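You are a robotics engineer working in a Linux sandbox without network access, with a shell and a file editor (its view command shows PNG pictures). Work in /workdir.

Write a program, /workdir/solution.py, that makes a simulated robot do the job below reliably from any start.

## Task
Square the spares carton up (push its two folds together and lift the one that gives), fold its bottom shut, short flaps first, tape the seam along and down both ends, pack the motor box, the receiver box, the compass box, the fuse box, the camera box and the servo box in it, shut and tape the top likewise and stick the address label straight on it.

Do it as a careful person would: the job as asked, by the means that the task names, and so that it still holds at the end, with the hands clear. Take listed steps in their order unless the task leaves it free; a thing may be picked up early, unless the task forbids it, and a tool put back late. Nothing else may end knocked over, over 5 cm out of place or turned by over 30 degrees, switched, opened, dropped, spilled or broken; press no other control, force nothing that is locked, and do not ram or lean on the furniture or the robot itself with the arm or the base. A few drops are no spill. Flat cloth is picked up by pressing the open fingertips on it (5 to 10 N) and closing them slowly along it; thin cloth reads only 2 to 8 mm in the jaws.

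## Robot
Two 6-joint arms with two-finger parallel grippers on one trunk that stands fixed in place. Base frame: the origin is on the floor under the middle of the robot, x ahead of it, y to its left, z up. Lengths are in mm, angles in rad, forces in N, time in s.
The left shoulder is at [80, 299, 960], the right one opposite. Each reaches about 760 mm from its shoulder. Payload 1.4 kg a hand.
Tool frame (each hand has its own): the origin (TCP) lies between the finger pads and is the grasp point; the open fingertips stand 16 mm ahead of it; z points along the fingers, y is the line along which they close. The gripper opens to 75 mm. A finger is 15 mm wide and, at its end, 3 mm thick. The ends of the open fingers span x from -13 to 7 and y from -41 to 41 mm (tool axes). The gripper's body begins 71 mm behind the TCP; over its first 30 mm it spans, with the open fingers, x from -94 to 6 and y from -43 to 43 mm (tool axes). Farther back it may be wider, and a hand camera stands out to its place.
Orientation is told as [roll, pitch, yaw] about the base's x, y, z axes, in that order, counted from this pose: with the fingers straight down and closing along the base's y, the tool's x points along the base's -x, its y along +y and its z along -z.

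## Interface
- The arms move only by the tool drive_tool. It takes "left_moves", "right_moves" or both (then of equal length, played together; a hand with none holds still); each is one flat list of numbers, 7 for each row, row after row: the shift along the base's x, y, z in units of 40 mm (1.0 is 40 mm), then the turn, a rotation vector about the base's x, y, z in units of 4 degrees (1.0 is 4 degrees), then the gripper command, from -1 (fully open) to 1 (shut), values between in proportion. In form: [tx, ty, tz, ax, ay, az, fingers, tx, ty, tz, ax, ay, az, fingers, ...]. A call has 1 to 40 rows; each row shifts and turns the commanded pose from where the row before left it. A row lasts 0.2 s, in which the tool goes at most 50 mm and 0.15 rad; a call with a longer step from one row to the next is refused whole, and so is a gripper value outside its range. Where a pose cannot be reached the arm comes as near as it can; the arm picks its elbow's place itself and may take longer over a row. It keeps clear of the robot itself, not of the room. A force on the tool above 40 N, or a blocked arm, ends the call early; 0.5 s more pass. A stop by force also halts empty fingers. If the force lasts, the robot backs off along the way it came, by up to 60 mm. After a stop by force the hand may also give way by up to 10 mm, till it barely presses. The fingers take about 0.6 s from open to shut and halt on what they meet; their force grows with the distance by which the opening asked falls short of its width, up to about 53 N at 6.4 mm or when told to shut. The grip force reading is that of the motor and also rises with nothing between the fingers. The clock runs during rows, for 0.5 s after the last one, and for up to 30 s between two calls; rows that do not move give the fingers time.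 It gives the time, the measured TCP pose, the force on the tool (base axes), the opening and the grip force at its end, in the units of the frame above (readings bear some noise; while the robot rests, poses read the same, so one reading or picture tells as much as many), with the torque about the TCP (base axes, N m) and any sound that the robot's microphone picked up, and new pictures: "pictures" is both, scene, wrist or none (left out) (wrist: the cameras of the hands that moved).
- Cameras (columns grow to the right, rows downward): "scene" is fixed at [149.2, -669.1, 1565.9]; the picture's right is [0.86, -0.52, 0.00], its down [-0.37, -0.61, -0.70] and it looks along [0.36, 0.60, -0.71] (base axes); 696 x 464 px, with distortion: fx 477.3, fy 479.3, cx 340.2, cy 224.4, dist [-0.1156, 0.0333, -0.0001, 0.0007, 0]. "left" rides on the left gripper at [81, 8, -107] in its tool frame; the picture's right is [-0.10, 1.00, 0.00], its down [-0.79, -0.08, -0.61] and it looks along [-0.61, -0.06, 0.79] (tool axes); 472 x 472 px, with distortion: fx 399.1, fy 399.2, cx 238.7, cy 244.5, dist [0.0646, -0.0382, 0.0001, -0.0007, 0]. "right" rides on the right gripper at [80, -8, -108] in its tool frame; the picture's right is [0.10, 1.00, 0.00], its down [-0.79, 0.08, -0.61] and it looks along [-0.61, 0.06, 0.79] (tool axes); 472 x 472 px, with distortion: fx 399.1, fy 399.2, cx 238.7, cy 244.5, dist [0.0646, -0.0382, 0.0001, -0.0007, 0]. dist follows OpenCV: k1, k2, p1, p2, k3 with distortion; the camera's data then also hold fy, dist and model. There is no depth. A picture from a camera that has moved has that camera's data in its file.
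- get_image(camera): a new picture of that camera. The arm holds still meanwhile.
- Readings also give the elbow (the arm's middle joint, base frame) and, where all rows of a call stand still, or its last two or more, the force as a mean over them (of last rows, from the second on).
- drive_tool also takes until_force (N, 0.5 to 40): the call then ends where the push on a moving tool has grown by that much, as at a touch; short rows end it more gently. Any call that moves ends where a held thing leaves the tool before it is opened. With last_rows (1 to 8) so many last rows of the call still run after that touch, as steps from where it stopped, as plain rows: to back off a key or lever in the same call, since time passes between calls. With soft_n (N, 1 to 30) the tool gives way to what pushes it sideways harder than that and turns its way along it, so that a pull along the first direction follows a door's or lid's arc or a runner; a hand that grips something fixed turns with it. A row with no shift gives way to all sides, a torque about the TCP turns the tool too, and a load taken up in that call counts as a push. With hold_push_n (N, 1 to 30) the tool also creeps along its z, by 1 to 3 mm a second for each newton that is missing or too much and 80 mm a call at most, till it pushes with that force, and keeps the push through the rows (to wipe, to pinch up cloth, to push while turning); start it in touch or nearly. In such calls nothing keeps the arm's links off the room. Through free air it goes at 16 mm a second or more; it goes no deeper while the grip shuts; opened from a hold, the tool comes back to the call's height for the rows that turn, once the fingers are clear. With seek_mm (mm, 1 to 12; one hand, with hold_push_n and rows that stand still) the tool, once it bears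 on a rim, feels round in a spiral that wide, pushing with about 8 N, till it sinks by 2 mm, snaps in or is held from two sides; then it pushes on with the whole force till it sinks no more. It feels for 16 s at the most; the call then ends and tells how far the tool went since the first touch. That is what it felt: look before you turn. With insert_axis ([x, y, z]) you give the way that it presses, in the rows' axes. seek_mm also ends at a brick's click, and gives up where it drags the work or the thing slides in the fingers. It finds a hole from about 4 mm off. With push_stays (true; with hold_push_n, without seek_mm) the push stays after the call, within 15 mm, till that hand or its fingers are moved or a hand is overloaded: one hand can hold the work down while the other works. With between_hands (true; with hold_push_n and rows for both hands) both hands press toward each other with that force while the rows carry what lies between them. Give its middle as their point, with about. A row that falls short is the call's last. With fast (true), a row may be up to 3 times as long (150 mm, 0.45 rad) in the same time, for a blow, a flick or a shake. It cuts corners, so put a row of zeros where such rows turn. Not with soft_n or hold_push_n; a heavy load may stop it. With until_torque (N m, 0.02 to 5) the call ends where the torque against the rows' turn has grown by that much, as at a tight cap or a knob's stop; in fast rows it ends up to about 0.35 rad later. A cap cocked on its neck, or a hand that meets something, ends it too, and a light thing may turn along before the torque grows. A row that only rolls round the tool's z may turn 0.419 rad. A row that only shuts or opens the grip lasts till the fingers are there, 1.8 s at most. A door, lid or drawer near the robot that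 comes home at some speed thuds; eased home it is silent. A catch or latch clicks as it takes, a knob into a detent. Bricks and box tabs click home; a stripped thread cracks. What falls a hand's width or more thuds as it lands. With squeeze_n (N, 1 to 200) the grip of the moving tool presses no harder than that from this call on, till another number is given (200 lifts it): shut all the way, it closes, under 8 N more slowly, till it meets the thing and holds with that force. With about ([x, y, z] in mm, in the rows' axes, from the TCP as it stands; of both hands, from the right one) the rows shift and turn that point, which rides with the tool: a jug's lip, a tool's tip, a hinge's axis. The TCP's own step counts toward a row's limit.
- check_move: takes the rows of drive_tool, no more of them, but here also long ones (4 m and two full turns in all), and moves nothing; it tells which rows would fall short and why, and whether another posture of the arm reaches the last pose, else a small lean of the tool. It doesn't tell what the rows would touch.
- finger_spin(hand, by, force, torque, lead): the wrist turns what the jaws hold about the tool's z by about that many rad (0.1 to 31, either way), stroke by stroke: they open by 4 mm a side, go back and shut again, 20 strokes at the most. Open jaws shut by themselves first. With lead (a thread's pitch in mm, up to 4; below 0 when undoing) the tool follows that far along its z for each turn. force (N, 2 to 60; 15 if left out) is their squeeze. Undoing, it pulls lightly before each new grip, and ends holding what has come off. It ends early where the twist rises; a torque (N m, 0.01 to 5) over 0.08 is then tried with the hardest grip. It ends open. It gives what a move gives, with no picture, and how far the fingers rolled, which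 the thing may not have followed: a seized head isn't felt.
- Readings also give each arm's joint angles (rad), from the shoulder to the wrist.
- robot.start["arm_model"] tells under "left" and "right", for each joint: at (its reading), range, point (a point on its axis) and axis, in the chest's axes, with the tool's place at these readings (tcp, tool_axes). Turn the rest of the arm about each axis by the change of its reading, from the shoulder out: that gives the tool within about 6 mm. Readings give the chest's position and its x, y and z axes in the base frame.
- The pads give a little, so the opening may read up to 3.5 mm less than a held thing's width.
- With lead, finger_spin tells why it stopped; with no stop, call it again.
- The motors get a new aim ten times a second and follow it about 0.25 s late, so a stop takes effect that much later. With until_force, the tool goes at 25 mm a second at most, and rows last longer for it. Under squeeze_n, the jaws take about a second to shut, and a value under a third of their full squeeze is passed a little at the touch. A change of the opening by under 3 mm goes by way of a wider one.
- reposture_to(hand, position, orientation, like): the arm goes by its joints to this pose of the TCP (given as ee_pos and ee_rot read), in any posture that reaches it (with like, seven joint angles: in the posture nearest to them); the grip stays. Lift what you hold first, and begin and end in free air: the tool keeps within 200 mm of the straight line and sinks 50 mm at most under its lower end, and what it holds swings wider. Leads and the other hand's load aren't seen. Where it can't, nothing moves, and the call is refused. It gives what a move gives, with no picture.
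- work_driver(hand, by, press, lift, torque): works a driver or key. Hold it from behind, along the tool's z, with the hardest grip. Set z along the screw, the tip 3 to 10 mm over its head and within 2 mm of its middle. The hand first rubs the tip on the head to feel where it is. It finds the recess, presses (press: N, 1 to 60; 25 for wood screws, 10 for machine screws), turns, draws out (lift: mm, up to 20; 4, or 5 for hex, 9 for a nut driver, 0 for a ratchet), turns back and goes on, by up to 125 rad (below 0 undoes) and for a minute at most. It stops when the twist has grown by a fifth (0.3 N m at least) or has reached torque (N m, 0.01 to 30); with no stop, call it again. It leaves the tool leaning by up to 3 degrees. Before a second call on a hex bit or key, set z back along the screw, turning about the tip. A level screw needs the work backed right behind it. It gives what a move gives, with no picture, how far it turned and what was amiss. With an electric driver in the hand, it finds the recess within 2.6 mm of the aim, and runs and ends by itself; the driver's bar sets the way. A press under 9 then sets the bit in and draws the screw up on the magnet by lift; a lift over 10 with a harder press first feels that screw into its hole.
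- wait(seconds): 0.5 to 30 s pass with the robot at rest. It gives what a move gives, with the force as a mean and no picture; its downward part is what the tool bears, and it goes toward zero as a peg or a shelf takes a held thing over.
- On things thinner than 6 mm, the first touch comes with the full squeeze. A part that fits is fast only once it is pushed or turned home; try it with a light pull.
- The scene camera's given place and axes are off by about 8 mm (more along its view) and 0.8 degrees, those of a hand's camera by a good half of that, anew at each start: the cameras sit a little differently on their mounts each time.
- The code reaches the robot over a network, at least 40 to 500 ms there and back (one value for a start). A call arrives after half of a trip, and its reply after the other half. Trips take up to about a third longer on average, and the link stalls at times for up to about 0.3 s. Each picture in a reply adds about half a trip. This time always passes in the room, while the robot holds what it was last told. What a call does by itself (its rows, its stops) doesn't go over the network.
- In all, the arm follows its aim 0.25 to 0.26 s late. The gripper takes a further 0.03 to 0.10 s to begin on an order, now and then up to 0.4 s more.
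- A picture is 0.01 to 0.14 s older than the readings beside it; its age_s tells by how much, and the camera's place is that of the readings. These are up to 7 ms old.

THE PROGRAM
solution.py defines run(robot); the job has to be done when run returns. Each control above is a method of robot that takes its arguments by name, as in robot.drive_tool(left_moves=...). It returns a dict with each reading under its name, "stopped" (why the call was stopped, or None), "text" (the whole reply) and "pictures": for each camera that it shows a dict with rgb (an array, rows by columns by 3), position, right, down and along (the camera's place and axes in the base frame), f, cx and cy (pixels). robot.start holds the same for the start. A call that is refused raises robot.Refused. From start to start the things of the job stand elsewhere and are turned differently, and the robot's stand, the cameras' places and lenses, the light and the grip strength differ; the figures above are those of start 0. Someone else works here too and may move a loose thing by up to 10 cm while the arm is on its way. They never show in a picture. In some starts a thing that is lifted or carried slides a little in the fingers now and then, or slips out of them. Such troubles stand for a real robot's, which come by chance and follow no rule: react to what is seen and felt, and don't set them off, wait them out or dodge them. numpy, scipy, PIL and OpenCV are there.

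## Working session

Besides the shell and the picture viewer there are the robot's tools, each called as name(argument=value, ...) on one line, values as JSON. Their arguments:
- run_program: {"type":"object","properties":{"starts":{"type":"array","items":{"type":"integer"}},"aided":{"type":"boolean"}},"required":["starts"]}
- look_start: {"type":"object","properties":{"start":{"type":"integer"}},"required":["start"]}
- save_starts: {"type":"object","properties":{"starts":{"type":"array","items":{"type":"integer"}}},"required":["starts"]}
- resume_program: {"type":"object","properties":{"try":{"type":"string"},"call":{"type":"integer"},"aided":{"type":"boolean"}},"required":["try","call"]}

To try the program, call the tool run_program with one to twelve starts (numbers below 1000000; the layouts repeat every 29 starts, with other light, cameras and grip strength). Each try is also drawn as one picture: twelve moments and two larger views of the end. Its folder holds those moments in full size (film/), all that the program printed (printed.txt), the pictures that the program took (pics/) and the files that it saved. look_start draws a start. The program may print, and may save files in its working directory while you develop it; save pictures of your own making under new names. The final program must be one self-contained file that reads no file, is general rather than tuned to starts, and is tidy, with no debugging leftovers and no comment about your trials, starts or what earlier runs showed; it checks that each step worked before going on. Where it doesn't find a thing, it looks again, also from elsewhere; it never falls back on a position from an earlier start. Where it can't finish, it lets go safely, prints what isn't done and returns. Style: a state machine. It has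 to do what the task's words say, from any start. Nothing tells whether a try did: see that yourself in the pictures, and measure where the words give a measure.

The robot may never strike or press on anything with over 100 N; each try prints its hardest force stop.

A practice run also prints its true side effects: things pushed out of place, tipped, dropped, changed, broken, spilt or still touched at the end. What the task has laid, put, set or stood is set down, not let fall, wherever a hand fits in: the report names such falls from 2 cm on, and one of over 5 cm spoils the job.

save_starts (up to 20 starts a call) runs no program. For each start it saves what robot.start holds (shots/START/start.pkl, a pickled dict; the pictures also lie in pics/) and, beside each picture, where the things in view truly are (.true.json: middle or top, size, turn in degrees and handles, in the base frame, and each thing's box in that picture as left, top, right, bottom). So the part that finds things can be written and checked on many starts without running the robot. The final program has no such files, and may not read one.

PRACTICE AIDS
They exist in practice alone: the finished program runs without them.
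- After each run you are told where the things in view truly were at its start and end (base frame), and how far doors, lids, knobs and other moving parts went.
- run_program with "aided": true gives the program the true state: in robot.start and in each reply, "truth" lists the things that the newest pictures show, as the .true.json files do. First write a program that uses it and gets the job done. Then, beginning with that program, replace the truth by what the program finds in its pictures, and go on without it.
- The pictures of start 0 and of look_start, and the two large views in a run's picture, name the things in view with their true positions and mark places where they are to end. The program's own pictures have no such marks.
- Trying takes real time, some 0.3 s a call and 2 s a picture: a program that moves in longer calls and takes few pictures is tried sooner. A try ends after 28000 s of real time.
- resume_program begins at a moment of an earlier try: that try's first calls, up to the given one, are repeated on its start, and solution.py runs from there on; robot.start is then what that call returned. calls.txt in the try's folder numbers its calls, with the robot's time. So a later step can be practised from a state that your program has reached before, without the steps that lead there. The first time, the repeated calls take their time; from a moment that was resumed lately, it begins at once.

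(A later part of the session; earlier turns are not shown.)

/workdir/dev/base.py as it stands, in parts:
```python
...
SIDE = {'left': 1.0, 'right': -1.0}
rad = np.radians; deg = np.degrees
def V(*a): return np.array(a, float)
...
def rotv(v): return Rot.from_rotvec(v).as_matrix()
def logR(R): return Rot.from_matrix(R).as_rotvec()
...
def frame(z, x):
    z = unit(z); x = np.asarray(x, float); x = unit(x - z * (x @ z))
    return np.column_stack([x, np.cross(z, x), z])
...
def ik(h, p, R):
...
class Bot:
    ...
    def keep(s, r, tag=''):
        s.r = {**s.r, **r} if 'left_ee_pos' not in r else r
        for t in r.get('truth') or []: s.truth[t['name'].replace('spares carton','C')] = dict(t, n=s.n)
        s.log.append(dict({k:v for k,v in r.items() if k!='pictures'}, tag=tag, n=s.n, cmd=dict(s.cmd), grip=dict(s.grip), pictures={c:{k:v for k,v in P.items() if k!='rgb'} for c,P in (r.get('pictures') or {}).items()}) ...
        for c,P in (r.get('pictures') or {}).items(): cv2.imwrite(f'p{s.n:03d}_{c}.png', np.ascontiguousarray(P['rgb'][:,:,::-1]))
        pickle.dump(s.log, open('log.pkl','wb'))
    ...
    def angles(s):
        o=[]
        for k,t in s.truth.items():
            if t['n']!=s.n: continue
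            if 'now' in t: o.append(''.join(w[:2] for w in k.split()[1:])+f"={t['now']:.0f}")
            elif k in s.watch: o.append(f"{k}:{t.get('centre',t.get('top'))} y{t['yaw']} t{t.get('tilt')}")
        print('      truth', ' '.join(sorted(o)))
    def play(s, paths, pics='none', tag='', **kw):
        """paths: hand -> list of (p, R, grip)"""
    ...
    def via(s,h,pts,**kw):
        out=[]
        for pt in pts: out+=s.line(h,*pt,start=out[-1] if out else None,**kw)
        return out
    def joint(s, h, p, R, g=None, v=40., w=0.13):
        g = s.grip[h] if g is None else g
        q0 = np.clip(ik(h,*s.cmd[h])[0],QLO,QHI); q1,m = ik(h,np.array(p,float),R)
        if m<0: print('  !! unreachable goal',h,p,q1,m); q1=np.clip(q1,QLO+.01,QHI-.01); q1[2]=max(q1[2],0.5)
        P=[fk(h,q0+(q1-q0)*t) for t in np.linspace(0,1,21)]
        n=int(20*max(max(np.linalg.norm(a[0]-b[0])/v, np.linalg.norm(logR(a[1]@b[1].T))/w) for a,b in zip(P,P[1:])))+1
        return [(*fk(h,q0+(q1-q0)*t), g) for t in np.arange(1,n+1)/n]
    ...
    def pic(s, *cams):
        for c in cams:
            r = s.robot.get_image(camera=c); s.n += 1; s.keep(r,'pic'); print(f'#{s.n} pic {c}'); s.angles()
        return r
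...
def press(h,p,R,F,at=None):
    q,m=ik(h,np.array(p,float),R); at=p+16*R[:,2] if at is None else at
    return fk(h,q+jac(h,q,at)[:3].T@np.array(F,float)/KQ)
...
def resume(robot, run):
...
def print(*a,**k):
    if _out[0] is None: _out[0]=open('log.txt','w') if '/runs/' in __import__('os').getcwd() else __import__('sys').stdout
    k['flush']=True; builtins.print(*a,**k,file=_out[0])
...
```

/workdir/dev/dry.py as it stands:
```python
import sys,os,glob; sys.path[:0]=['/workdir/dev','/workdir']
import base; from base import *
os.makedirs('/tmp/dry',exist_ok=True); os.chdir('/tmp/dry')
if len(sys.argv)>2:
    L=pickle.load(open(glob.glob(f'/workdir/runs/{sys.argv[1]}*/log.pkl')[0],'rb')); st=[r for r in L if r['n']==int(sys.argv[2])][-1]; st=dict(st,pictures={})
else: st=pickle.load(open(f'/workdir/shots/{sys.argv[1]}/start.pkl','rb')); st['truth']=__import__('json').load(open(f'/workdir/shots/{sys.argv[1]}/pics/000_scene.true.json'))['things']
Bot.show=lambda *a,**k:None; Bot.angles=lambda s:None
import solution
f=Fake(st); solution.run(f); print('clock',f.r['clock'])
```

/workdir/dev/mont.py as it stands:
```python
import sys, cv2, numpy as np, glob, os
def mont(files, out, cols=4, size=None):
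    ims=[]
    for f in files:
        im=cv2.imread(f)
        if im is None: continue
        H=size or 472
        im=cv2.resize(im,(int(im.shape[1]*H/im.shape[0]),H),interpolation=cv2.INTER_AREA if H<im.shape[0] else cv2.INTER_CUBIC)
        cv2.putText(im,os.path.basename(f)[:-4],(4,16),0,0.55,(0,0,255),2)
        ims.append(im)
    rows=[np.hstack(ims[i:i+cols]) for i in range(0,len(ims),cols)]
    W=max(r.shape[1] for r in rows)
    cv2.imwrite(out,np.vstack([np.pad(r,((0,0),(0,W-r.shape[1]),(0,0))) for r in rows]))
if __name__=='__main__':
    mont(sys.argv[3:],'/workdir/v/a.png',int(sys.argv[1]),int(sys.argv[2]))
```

View /workdir/v/a.png

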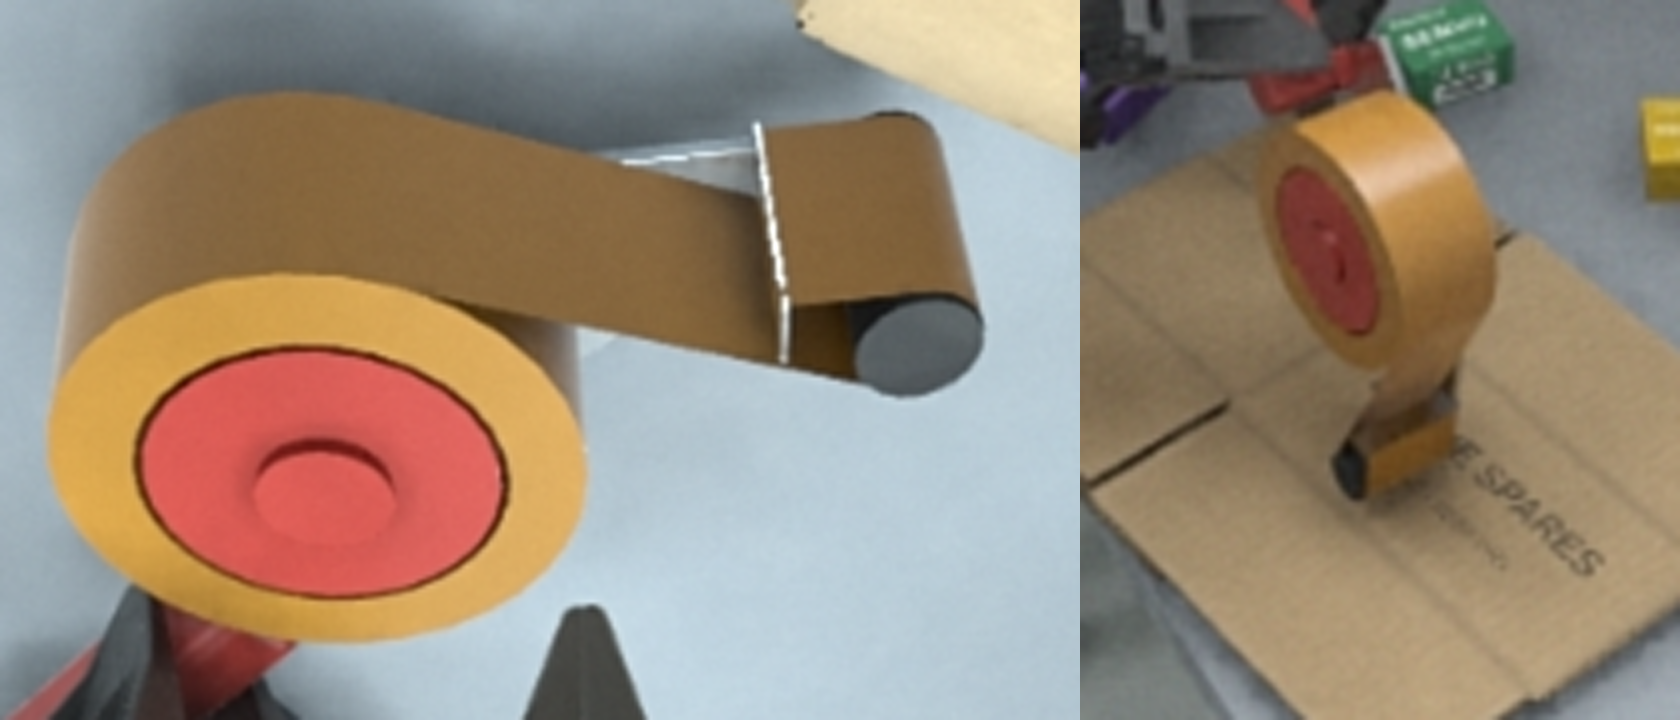

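```bash
cd /workdir; ls runs/003*/*.png runs/004*/*.png | tr '\n' ' '; python3 dev/mont.py 8 200 runs/003*/p0*_[lr]*.png runs/004*/p0*_[lr]*.png
```

```text
runs/003_start0/film.png runs/004_start0/film.png runs/004_start0/p000_left.png runs/004_start0/p000_right.png runs/004_start0/p000_scene.png runs/004_start0/p001_right.png runs/004_start0/p008_right.png runs/004_start0/p009_right.png runs/004_start0/p010_right.png runs/004_start0/p011_right.png runs/004_start0/p012_right.png runs/004_start0/p013_right.png runs/004_start0/p016_right.png runs/004_start0/p019_left.png runs/004_start0/p020_left.png runs/004_start0/p021_left.png runs/004_start0/p023_scene.png runs/004_start0/p025_left.png runs/004_start0/p025_scene.png runs/004_start0/p027_left.png runs/004_start0/p029_left.png runs/004_start0/p031_left.png runs/004_start0/p032_right.png runs/004_start0/p034_left.png [ WARN:0@0.008] global loadsave.cpp:275 findDecoder imread_('runs/003*/p0*_[lr]*.png'): can't open/read file: check file path/integrity
```

View /workdir/v/a.png

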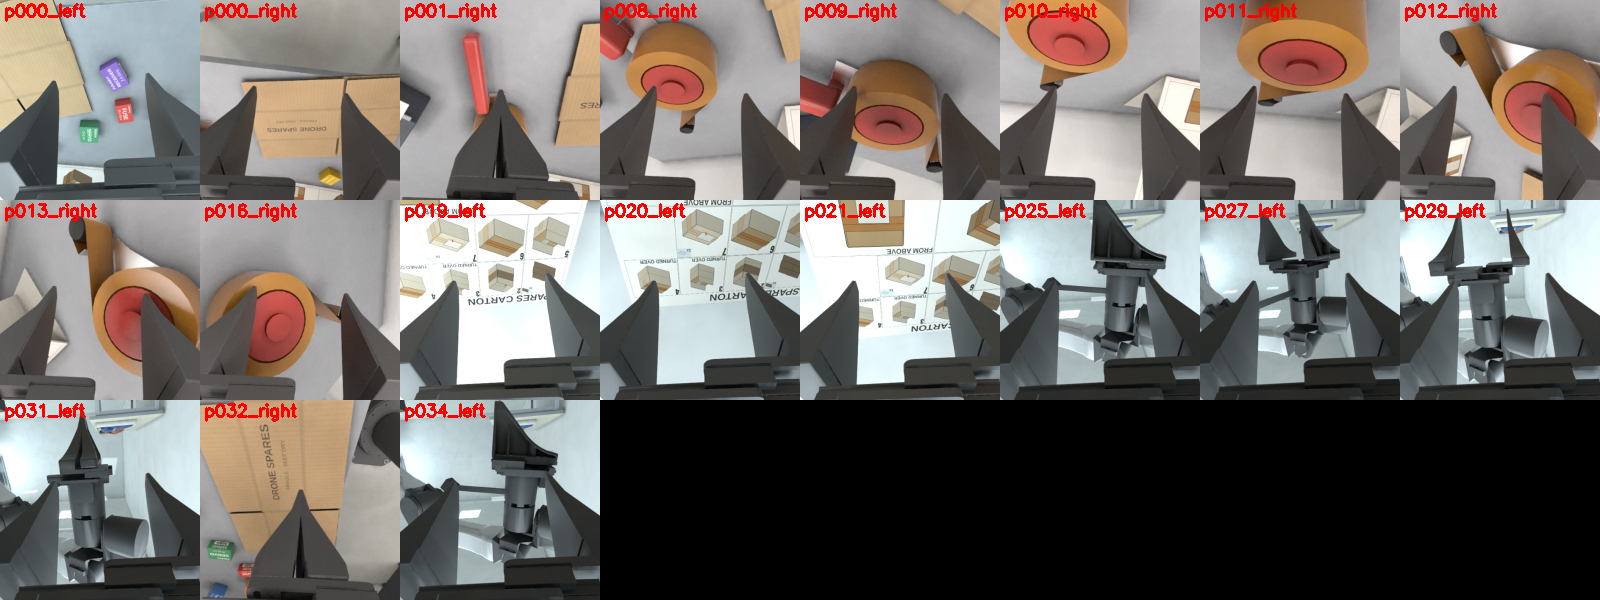

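```bash
cd /workdir; python3 - <<'E'
import cv2,numpy as np
R=lambda n:cv2.imread(f'/workdir/runs/004_start0/p0{n}_left.png')
a=[cv2.resize(R(n)[:250][::-1,::-1],None,fx=1.8,fy=1.8,interpolation=cv2.INTER_CUBIC) for n in (19,20)]
b=[cv2.resize(R(n)[:330,70:410],None,fx=1.25,fy=1.25,interpolation=cv2.INTER_CUBIC) for n in (25,29,31,34)]
a=np.hstack(a); b=np.hstack(b)
cv2.imwrite('/workdir/v/a.png',np.vstack([a,b]))
E
```

```text
(no output)
```

View /workdir/v/a.png

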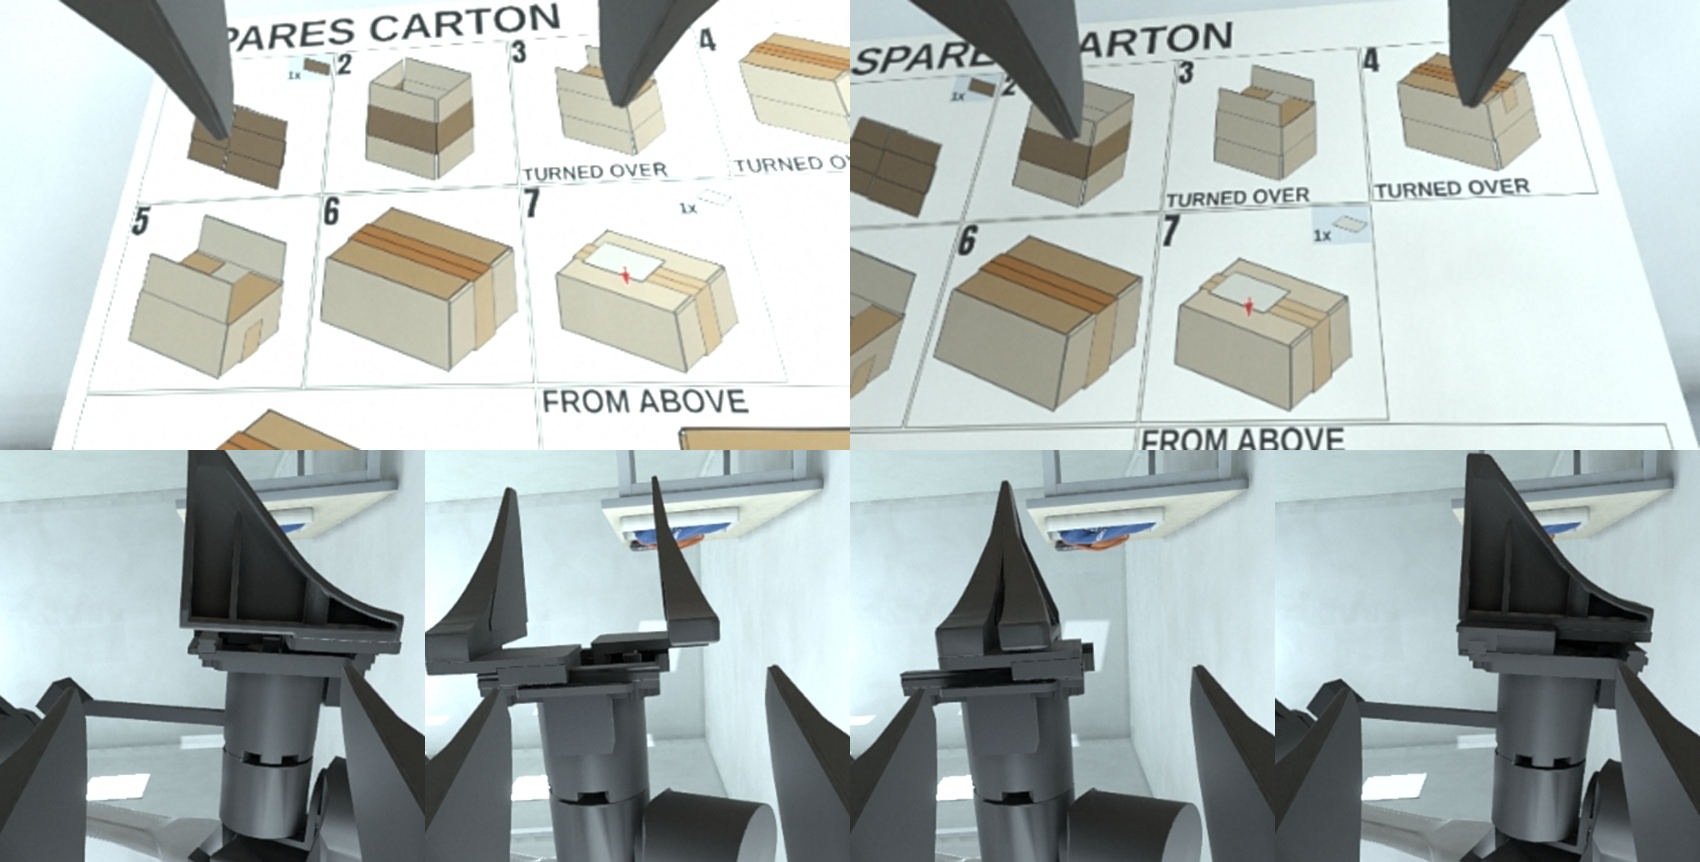

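```bash
cd /workdir; cat > dev/cart.py <<'E'
from base import *
from scipy.optimize import least_squares
def parts(c,M,th):
    u,v,w=M.T; a=u*np.cos(th)+w*np.sin(th); n=u*np.sin(th)-w*np.cos(th)
    mid={'front':c-80*a-1.5*w,'back':c+80*a+1.5*w,'left':c-110*u-1.5*n,'right':c+110*u+1.5*n}; o={}
    for k,m in mid.items():
        o['C' if k=='front' else f'C {k} wall']=m; H=50.5 if k in('front','back') else 47
        o[f'C {k} top flap']=m+H*v; o[f'C {k} bottom flap']=m-H*v
    return o
def true_carton(things):
    T={t['name'].replace('spares carton','C'):t for t in things}
    obs={k:V(*t['pivot' if 'flap' in k else 'centre']) for k,t in T.items() if k=='C' or 'wall' in k or 'flap' in k}
    th=[rad(180-t['now'] if 'back' in k else t['now']) for k,t in T.items() if 'wall' in k]
    if len(obs)<3: return None
    best=None
    for R0 in Rot.create_group('O').as_matrix()[::2]:
        def res(x):
            M=rotv(x[3:6])@R0; P=parts(x[:3],M,x[6]); r=[P[k]-p for k,p in obs.items()]+[[200*(x[6]-th[0]) if th else 2*(x[6]-1.57)]]
            for k,t in T.items():
                if 'wall' in k: r.append(60*(V(*t['axis'])+M[:,1]))
            return np.concatenate(r)
        f=least_squares(res,np.r_[np.mean(list(obs.values()),0),0,0,0,th[0] if th else 1.57],max_nfev=25)
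        if best is None or f.cost<best[0]: best=(f.cost,f.x[:3],rotv(f.x[3:6])@R0,f.x[6])
        if f.cost<15: break
    return best[1:]
def look(b,pic=True):
    if pic: b.pic('scene')
    r=true_carton([t for t in b.truth.values() if t['n']>=b.n-(1 if pic else 0)])
    if r is None: print('   carton not seen'); return None
    c,M,th=r; print('   carton',c.round(0),'u',M[:,0],'v',M[:,1],'th',round(deg(th)))
    return r
E
cat > solution.py <<'E'
import sys; sys.path.insert(0,'/workdir/dev')
from cart import *
def run(robot):
    b=resume(robot,'013')
    c=V(466,121,740); a=rad(-79); u=V(np.cos(a),np.sin(a),0); v=np.cross(Z,u)
    def at(s,z,tilt,fw=0.6):
        R=frame(-Z*np.cos(rad(tilt))+u*np.sin(rad(tilt))+v*fw,-v)
        return (c+u*s+Z*z-16*R[:,2],R,1)
    def rt(th,off=0):
        t=rad(th); r=140; o=off
        return at(110+r*np.cos(t)+o*np.sin(t),3+r*np.sin(t)-o*np.cos(t),np.interp(th,[20,60,90,130],[-50,-45,-25,0]))
    def tp(th,F=0,up=0):
        p,R,g=at(160*np.cos(rad(th))-20,9+up+160*np.sin(rad(th)),15,.3); return (*press('left',p,R,-Z*F),1)
    b.play({'right':b.via('right',[rt(60,15),rt(78,10)]+[rt(t) for t in range(80,121,5)])})
    b.play({'left':b.via('left',[at(-190,50,50,0),at(-240,120,30,0),at(-200,190,15,.3),tp(120,0,30),tp(120),tp(120,4)],v=20)}); b.angles()
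    b.play({'right':b.via('right',[rt(90,40)])}); b.angles()
    b.play({'left':b.via('left',[tp(t,3) for t in range(120,151,5)])}); b.angles()
    b.play({'left':b.via('left',[tp(t) for t in range(150,89,-5)]+[tp(90,0,30)])}); b.angles()
    c,M,th=look(b) or (V(466,121,823),np.c_[u,v,Z],1.57)
    def clamp(h,c,M,gap,F=0,lean=50,p0=10):
        u,v,w=M.T; n=-u*SIDE[h]; f=v*np.cos(rad(p0))-w*np.sin(rad(p0))
        R=frame(f*np.cos(rad(lean))-n*np.sin(rad(lean)),n)
        tip=c+n*(113+gap); p=tip-R@V(-13,0,16)
        return (*press(h,p,R,-n*F,tip),-.6)
    b.play({'left':b.via('left',[at(-200,190,15,.3)])})
    b.play({h:b.joint(h,*clamp(h,c,M,50)) for h in SIDE},pics='both')
    b.play({h:b.via(h,[clamp(h,c,M,0),clamp(h,c,M,0,6)],v=10) for h in SIDE},pics='both')
    M2=np.c_[-Y,-Z,X]; c2=V(430,0,871); rv=logR(M2@M.T); P=[]
    for t in np.linspace(0,1,19):
        Mt=rotv(rv*t)@M; ct=c+(c2-c)*t; ct[2]=740+131*abs(Mt[2,1])+83*abs(Mt[2,2])+15; P.append((ct,Mt))
    b.play({h:b.via(h,[clamp(h,*p,0,6) for p in P]) for h in SIDE}); look(b)
    b.play({h:b.via(h,[clamp(h,c2,M2,0,6),clamp(h,c2,M2,0),clamp(h,c2,M2,40)],v=8) for h in SIDE},pics='both'); 
    c,M,th=look(b,0) or (c2,M2,1.57)
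    def sf(h,a,r=62,off=5):
        n=-M[:,0]*SIDE[h]; t=rad(a); tip=c+n*110+Z*47+r*(Z*np.cos(t)-n*np.sin(t))+off*(n*np.cos(t)+Z*np.sin(t))
        l=rad(np.interp(a,[0,90,150],[45,30,15])); R=frame(-Z*np.cos(l)-n*np.sin(l)+X*.1,n)
        return tip-R@V(np.interp(a,[60,150],[-10,4]),0,16),R,1
    b.play({h:b.via(h,[sf(h,0,off=30)]) for h in SIDE},pics='both')
    for mx in (90,120,150):
        b.play({h:b.via(h,[sf(h,a) for a in range(0,mx+1,10)]) for h in SIDE},pics='both')
        b.play({h:b.via(h,[sf(h,a) for a in range(mx,-1,-10)]) for h in SIDE},pics='both')
    look(b,0)
E
python3 dev/dry.py 013 43
```

```text
resumed at 43 71.3 71.3 [array([0., 0., 0.]), array([0., 0., 0.])]
#49 pic scene
   carton [469. 105. 822.] u [ 0.19 -0.98 -0.  ] v [0.98 0.19 0.  ] th 78
  !! unreachable goal left [434.24 284.92 821.75] [ 0.25  1.04  2.72 -2.   -0.93  1.59] -0.4674348754479296
  !! unreachable goal right [503.23 -75.76 821.74] [ 0.3   0.98  2.29 -1.54  0.76 -1.54] -0.005083253428877388
  !! unreachable left 13 [436.06 212.56 824.48] (array([ 0.  ,  1.05,  2.71, -2.05, -0.8 ,  1.53]), np.float64(-0.5092777548759853))
  !! unreachable left 0 [436.04 212.56 840.95] (array([ 0.  ,  0.95,  2.75, -1.99, -0.8 ,  1.53]), np.float64(-0.45131280553248265))
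#54 pic scene
   carton [469. 105. 822.] u [ 0.19 -0.98 -0.  ] v [0.98 0.19 0.  ] th 78
   carton [469. 105. 822.] u [ 0.19 -0.98 -0.  ] v [0.98 0.19 0.  ] th 78
   carton [469. 105. 822.] u [ 0.19 -0.98 -0.  ] v [0.98 0.19 0.  ] th 78
clock 127.0
```

```bash
cd /workdir; cat > /tmp/a.py <<'E'
import sys; sys.path.insert(0,'/workdir/dev')
from base import *
for half in (113,83):
 for lean,sg in ((50,1),(60,1),(50,-1),(60,-1)):
  print('half',half,'lean',lean,'cam out' if sg>0 else 'cam in')
  for z in (791,823,871):
    o=[]
    for x in (340,380,420,460,500,540,580):
        ok=[]
        for ph in range(-40,180,2):
            n=Y; f=X*np.cos(rad(ph))-Z*np.sin(rad(ph)); R=frame(f*np.cos(rad(lean))-n*np.sin(rad(lean)),n*sg)
            if ik('left',V(x,half,z)-R@V(-13 if sg>0 else 7,0,16),R)[1]>.06: ok.append(ph)
        o.append(f'{x}:{min(ok)}..{max(ok)}')
    print('   ',z,'  '.join(o))
E
python3 /tmp/a.py
```

```text
half 113 lean 50 cam out
    791 340:44..144  380:38..136  420:32..130  460:28..122  500:22..114  540:16..102  580:10..92
    823 340:40..140  380:34..134  420:28..128  460:24..120  500:18..112  540:12..102  580:8..90
    871 340:38..136  380:24..128  420:20..122  460:16..116  500:12..108  540:8..100  580:2..88
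half 113 lean 60 cam out
    791 340:44..148  380:38..142  420:32..134  460:26..126  500:20..118  540:14..106  580:6..94
    823 340:40..146  380:34..138  420:28..132  460:22..124  500:16..116  540:10..104  580:4..92
    871 340:34..140  380:26..134  420:20..126  460:16..120  500:10..112  540:6..102  580:0..90
half 113 lean 50 cam in
    791 340:38..152  380:32..144  420:26..136  460:20..128  500:14..120  540:6..108  580:-2..92
    823 340:34..148  380:28..142  420:22..134  460:16..126  500:10..118  540:4..108  580:-2..92
    871 340:26..142  380:22..136  420:16..128  460:10..122  500:6..114  540:0..106  580:-6..90
half 113 lean 60 cam in
    791 340:36..158  380:28..150  420:22..142  460:16..132  500:8..124  540:0..110  580:-8..92
    823 340:32..154  380:24..146  420:18..138  460:12..130  500:6..122  540:-2..112  580:-10..92
    871 340:24..148  380:18..142  420:12..134  460:8..126  500:2..118  540:-6..110  580:-12..92
half 83 lean 50 cam out
    791 340:44..146  380:38..140  420:32..132  460:28..124  500:22..114  540:16..104  580:8..92
    823 340:38..144  380:34..136  420:28..130  460:24..122  500:18..114  540:12..102  580:6..90
    871 340:34..138  380:24..132  420:20..126  460:16..118  500:12..110  540:8..100  580:2..88
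half 83 lean 60 cam out
    791 340:46..152  380:40..146  420:34..138  460:28..130  500:20..120  540:14..106  580:6..94
    823 340:40..150  380:34..144  420:30..136  460:24..128  500:16..120  540:10..106  580:4..94
    871 340:30..146  380:26..138  420:22..132  460:16..124  500:10..116  540:6..104  580:-2..92
half 83 lean 50 cam in
    791 340:42..154  380:34..146  420:28..138  460:20..130  500:14..122  540:6..108  580:-2..94
    823 340:36..152  380:30..144  420:24..136  460:18..128  500:10..120  540:4..108  580:-4..94
    871 340:28..146  380:22..138  420:16..132  460:12..124  500:6..116  540:0..108  580:-8..92
half 83 lean 60 cam in
    791 340:40..160  380:32..154  420:24..146  460:16..138  500:8..128  540:0..114  580:-10..94
    823 340:36..158  380:28..150  420:20..144  460:14..136  500:6..126  540:-2..114  580:-10..96
    871 340:26..154  380:20..146  420:14..138  460:8..132  500:2..124  540:-6..114  580:-14..94
```

```bash
cd /workdir; sed -i 's/lean=50,p0=10/lean=55,p0=22/; s/n\*np.sin(rad(lean)),n)/n*np.sin(rad(lean)),-n)/; s/p=tip-R@V(-13,0,16)/p=tip-R@V(5,0,16)/' solution.py; python3 dev/dry.py 013 43 | grep '!!'
```

```text
  !! unreachable left 11 [435.32 214.55 905.23] (array([ 0.17,  0.39,  2.03,  0.83, -1.08, -3.13]), np.float64(-1.0668090199109423))
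  !! unreachable right 9 [ 462.02 -115.33  902.76] (array([ 0.12,  0.49,  1.83,  0.74,  0.97, -3.08]), np.float64(-1.0231419506221933))
```

resume_program(try="013_start0", call=43, aided=true)

```text
start 0: the program ran to its end; ended at 110 s after 19 calls; force stops 0; side effects: none; picture: runs/017_start0/film.png
truly, at the start (base frame, mm): spares carton middle [465.0, 122.0, 742.0], turned -81.0 degrees; motor box middle [559.0, 411.0, 759.0], turned -7.0 degrees; spares carton inside top [421.0, 115.0, 823.0], turned -81.0 degrees; receiver box middle [473.0, 306.0, 752.0], turned -152.0 degrees; compass box middle [708.0, 99.0, 754.0], turned 151.0 degrees; fuse box middle [570.0, 327.0, 753.0], turned 9.0 degrees; camera box middle [689.0, 471.0, 758.0], turned 60.0 degrees; servo box middle [639.0, 235.0, 754.0], turned -5.0 degrees; address label middle [529.0, -457.0, 815.0], turned -121.0 degrees; spares carton back bottom flap middle [401.0, -51.0, 751.0], turned to 0.0 degrees (shut 90.0, open 0.0); spares carton right bottom flap middle [410.0, -80.0, 745.0], turned to -0.0 degrees (shut 90.0, open 0.0); spares carton left bottom flap middle [374.0, 137.0, 748.0], turned to 0.0 degrees (shut 90.0, open 0.0); spares carton left wall middle [460.0, 151.0, 748.0], turned to 2.0 degrees (shut 90.0, open 0.0); spares carton front bottom flap middle [375.0, 107.0, 742.0], turned to 0.0 degrees (shut 90.0, open 0.0); spares carton left top flap middle [547.0, 166.0, 748.0], turned to 0.0 degrees (shut 90.0, open 0.0); spares carton back wall middle [491.0, -36.0, 751.0], turned to 178.0 degrees (shut 90.0, open 0.0)
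truly, at the end (base frame, mm): spares carton middle [451.0, 40.0, 742.0], turned -95.0 degrees; motor box middle [559.0, 411.0, 759.0], turned -7.0 degrees; receiver box middle [421.0, 277.0, 752.0], turned -160.0 degrees; compass box middle [708.0, 99.0, 754.0], turned 151.0 degrees; fuse box middle [570.0, 327.0, 753.0], turned 9.0 degrees; camera box middle [689.0, 471.0, 758.0], turned 60.0 degrees; servo box middle [639.0, 235.0, 754.0], turned -5.0 degrees; address label middle [529.0, -457.0, 815.0], turned -121.0 degrees; spares carton left wall middle [459.0, 128.0, 821.0], turned to 73.0 degrees (shut 90.0, open 0.0); spares carton right wall middle [438.0, -95.0, 820.0], turned to 73.0 degrees (shut 90.0, open 0.0); spares carton left bottom flap middle [372.0, 136.0, 821.0], turned to 0.0 degrees (shut 90.0, open 0.0); spares carton right bottom flap middle [351.0, -86.0, 820.0], turned to 1.1 degrees (shut 90.0, open 0.0); spares carton right top flap middle [525.0, -102.0, 820.0], turned to 0.4 degrees (shut 90.0, open 0.0); spares carton left top flap middle [546.0, 119.0, 821.0], turned to 0.9 degrees (shut 90.0, open 0.0); spares carton back wall middle [446.0, -7.0, 898.0], turned to 107.0 degrees (shut 90.0, open 0.0); spares carton back bottom flap middle [355.0, 2.0, 898.0], turned to 0.0 degrees (shut 90.0, open 0.0)
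truly, parts that move: spares carton back bottom flap turns from 90 (shut) to 0 (open) degrees: 0 at the start, 0 to 0 on the way, 0 at the end; spares carton right bottom flap turns from 90 (shut) to 0 (open) degrees: -0 at the start, -0 to 1.2 on the way, 1.1 at the end; spares carton left bottom flap turns from 90 (shut) to 0 (open) degrees: 0 at the start, 0 to 0 on the way, 0 at the end; spares carton left wall turns from 90 (shut) to 0 (open) degrees: 2 at the start, 2 to 135 on the way, 73 at the end; spares carton front bottom flap turns from 90 (shut) to 0 (open) degrees: 0 at the start, 0 to 0.1 on the way, 0.1 at the end; spares carton left top flap turns from 90 (shut) to 0 (open) degrees: 0 at the start, 0 to 1.8 on the way, 0.9 at the end; spares carton back wall turns from 90 (shut) to 0 (open) degrees: 178 at the start, 45 to 178 on the way, 107 at the end; spares carton right wall turns from 90 (shut) to 0 (open) degrees: 78.1 at the start, 69.4 to 135 on the way, 73 at the end
```

```bash
cd /workdir; dev/lg 017 400 | grep -v "pic " | sed 's/eR=\[[^]]*\]//g; s/w=[0-9.]* g=[0-9.]*//g'; cd runs/017*; python3 ../../dev/mont.py 4 300 $(ls p0*_scene.png | tail -12)
```

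```text
resumed at 43 71.3 71.3 [array([0.4, 0. , 0.1]), array([-0.2, -0.2, 0.1])]
#44 t=74.8 | R p=[467.8 71.7 879.8] e=[ 2. -7. 1.9]  F=[-3.4 -3.6 0.3]  
#45 t=80.3 | L p=[439. 225.6 900.7] e=[ 7.3 -0.4 10.5]  F=[-1. 0.9 1.1]  
 truth C:[469.0, 125.0, 742.0] y-78.0 t0 lewa=119 
#46 t=81.7 | R p=[486.3 -32.5 892. ] e=[-1.3 1. -3.4]  F=[0.2 0.4 0. ]  
 truth C:[469.0, 125.0, 742.0] y-78.0 t0 lewa=119 
#47 t=83.9 | L p=[425. 281.1 838.4] e=[ 2.5 -0.4 2.5]  F=[1.7 1.1 1.7]  
 truth C:[483.0, 96.0, 796.0] y-75.0 t30 letofl=2 lewa=135 
#48 t=87.5 | L p=[456.3 145.6 947.7] e=[-0.6 2. -6.1]  F=[ 0. -0.4 -0.5]  
 truth C:[486.0, 80.0, 742.0] y-75.0 t0 lewa=94 
 truth C:[486.0, 80.0, 742.0] y-75.0 t0 lewa=94 
 carton [485. 86. 823.] u [ 0.25 -0.97 0. ] v [ 0.97 0.25 -0. ] th 94
#50 t=89.4 | L p=[ 440.6 285.8 1025.2] e=[-0.6 0.5 -2.9]  F=[-0.2 0.6 -0.7]  
#51 t=93.0 | L p=[436.3 257.5 824.9] e=[ 1.8 -0.4 -0.1]  F=[-0.4 0.2 2.6]  | R p=[526.7 -88.7 828. ] e=[ 1. -0.4 2.5]  F=[-0.3 0.8 -1. ]  
 truth C:[489.0, 112.0, 742.0] y-73.0 t0 lewa=85 
#52 t=95.4 | L p=[445.3 205.2 827.5] e=[ 5.1 9.3 -0.5]  F=[-2.1 5.1 0.1]  | R p=[511.1 -38.1 830.6] e=[ 15. -15.6 3.4]  F=[ 0.2 -4. 2.6]  
 truth lewa=89 
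#53 t=100.0 | L p=[432.4 124.5 893.1] e=[ 3. 8. -3.6]  F=[-0.3 2.5 -1.4]  | R p=[ 430.6 -124. 893.9] e=[ 1.2 -7.5 -2.8]  F=[ 1.1 -2.2 -0.1]  
 truth lewa=69 
 carton [447. 9. 860.] u [ 0.03 -1. 0.07] v [ 0.96 0.01 -0.28] th 70
#55 t=102.6 | L p=[431.2 167.9 876. ] e=[-0.7 -1.1 0.3]  F=[-1.3 0.4 0.1]  | R p=[ 431.6 -168.5 876.9] e=[-0.3 0.5 1.2]  F=[-1.6 1.1 -1.2]  
 truth C:[451.0, 40.0, 742.0] y-95.0 t0 lewa=73 
 carton [449. 17. 820.] u [-0.09 -1. -0. ] v [ 1. -0.09 0. ] th 73
 !! unreachable left 10 [446.44 171.56 903.6 ] (array([ 0.03, 0.45, 1.9 , 0.87, -0.99, -3.08]), np.float64(-1.0206678335335662))
 !! unreachable right 10 [ 432.63 -156.17 901.88] (array([ 0. , 0.36, 2.08, 0.61, 1.06, -3.06]), np.float64(-0.9970220480637102))
#56 t=104.6 | L p=[437.1 171.5 884. ] e=[-25.2 -2.9 -50. ]  F=[-0.8 -0.5 -0.3]  | R p=[ 431.5 -166.2 885.3] e=[ -2. -25.2 -47.5]  F=[ 0.4 0.4 -0.5]  left hand out of reach, approached as far as the arm can: row 6 (row 6: joint 6 at its end (1 is at the shoulder); short by 3.0 mm and 0.105 rad) right hand out of reach, approac
 truth C:[451.0, 40.0, 742.0] y-95.0 t0 lewa=73 
 !! unreachable left 5 [444.74 164.16 900.65] (array([ 0.01, 0.45, 1.91, 0.85, -1. , -3.07]), np.float64(-1.0093348792180588))
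 !! unreachable right 5 [ 432.85 -150.39 900.33] (array([ 0.01, 0.38, 2.07, 0.62, 1.07, -3.09]), np.float64(-1.0274756176327084))
#57 t=105.5 | L p=[436.1 172.6 884.3] e=[-16.6 95.6 0.8]  F=[ 0.5 0.1 -0.3]  | R p=[ 430.3 -167.5 886. ] e=[ -11.4 -123.8 3. ]  F=[-0.4 -1.1 0.8]  left hand out of reach, approached as far as the arm can: row 1 (row 1: joint 6 at its end (1 is at the shoulder); short by 4.0 mm and 0.105 rad) right hand out of reach, appr
 truth C:[451.0, 40.0, 742.0] y-95.0 t0 lewa=73 
 !! unreachable left 4 [440.48 147.44 884.1 ] (array([-0.04, 0.42, 2.04, 0.6 , -0.96, -3.08]), np.float64(-1.0175313771049255))
 !! unreachable right 4 [ 433.15 -136.54 885.25] (array([ 0.06, 0.39, 2.14, 0.43, 1.01, -3.1 ]), np.float64(-1.038340528663257))
#58 t=106.4 | L p=[436.2 173.5 884.9] e=[-23.8 24. -49. ]  F=[-1.6 -0.4 -1.3]  | R p=[ 430.5 -167.9 886.3] e=[ -5.3 -51.8 -46.6]  F=[-0.3 1.1 -0.2]  left hand out of reach, approached as far as the arm can: row 1 (row 1: joint 6 at its end (1 is at the shoulder); short by 5.0 mm and 0.105 rad) right hand out of reach, approac
 truth C:[451.0, 40.0, 742.0] y-95.0 t0 lewa=73 
 !! unreachable left 5 [444.14 165.5 901.25] (array([ 0.02, 0.45, 1.91, 0.85, -1. , -3.07]), np.float64(-1.0117355682189073))
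 !! unreachable right 5 [ 432.17 -151.55 901.01] (array([ 0.01, 0.38, 2.07, 0.63, 1.07, -3.08]), np.float64(-1.0250824466726396))
#59 t=107.3 | L p=[435.7 174.5 885.7] e=[-16.7 97.6 30.6]  F=[-0.7 -1.3 0.2]  | R p=[ 430.9 -168.6 887.9] e=[ -10.5 -125. 33.2]  F=[ 0.8 1.2 -0.4]  left hand out of reach, approached as far as the arm can: row 1 (row 1: joint 6 at its end (1 is at the shoulder); short by 4.0 mm and 0.105 rad) right hand out of reach, appr
 truth C:[451.0, 40.0, 742.0] y-95.0 t0 lewa=73 
 !! unreachable left 4 [440.11 148.82 877.66] (array([-0.05, 0.4 , 2.09, 0.51, -0.93, -3.13]), np.float64(-1.0758388271416508))
 !! unreachable right 4 [ 433.53 -137.35 879.59] (array([ 0.07, 0.37, 2.19, 0.33, 0.98, -3.03]), np.float64(-0.975342378675959))
#60 t=108.2 | L p=[435.8 175.3 886.2] e=[-24.2 25.8 -47.7]  F=[-0.4 0.6 0.2]  | R p=[ 430.8 -169.4 887.5] e=[ -5. -53.3 -45.4]  F=[-0.6 -0.2 -0.4]  left hand out of reach, approached as far as the arm can: row 1 (row 1: joint 6 at its end (1 is at the shoulder); short by 6.0 mm and 0.105 rad) right hand out of reach, approac
 truth C:[451.0, 40.0, 742.0] y-95.0 t0 lewa=73 
 !! unreachable left 5 [443.88 166.7 902.11] (array([ 0.02, 0.45, 1.91, 0.87, -1. , -3.07]), np.float64(-1.0142153906159797))
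 !! unreachable right 5 [ 432.37 -152.58 901.84] (array([ 0.01, 0.38, 2.07, 0.63, 1.07, -3.08]), np.float64(-1.0164972321346992))
#61 t=109.1 | L p=[436.5 177. 887.7] e=[-17.1 85.7 55.1]  F=[-1.2 -0.8 0.3]  | R p=[ 430. -169.9 888.3] e=[ -10. -111.9 56.2]  F=[-0.9 0.9 0.3]  left hand out of reach, approached as far as the arm can: row 1 (row 1: joint 6 at its end (1 is at the shoulder); short by 4.0 mm and 0.105 rad) right hand out of reach, a
 truth C:[451.0, 40.0, 742.0] y-95.0 t0 lewa=73 
 !! unreachable left 4 [441.01 154.44 873.2 ] (array([-0.04, 0.39, 2.13, 0.45, -0.91, 3.12]), np.float64(-1.059040988518365))
 !! unreachable right 3 [ 432. -147.51 877.06] (array([0.03, 0.41, 2.16, 0.41, 1. , 3.05]), np.float64(-0.9894831154694659))
#62 t=110.0 | L p=[436.5 177. 887.7] e=[-23.5 27.5 -46.2]  F=[-0.4 -0.8 0.2]  | R p=[ 430.4 -170.8 888.5] e=[ -5.4 -54.7 -44.4]  F=[ 0.5 0.4 -0.2]  left hand out of reach, approached as far as the arm can: row 1 (row 1: joint 6 at its end (1 is at the shoulder); short by 6.0 mm and 0.122 rad) right hand out of reach, approac
 truth C:[451.0, 40.0, 742.0] y-95.0 t0 lewa=73 
 carton [449. 17. 820.] u [-0.09 -1. -0. ] v [ 1. -0.09 0. ] th 73
```

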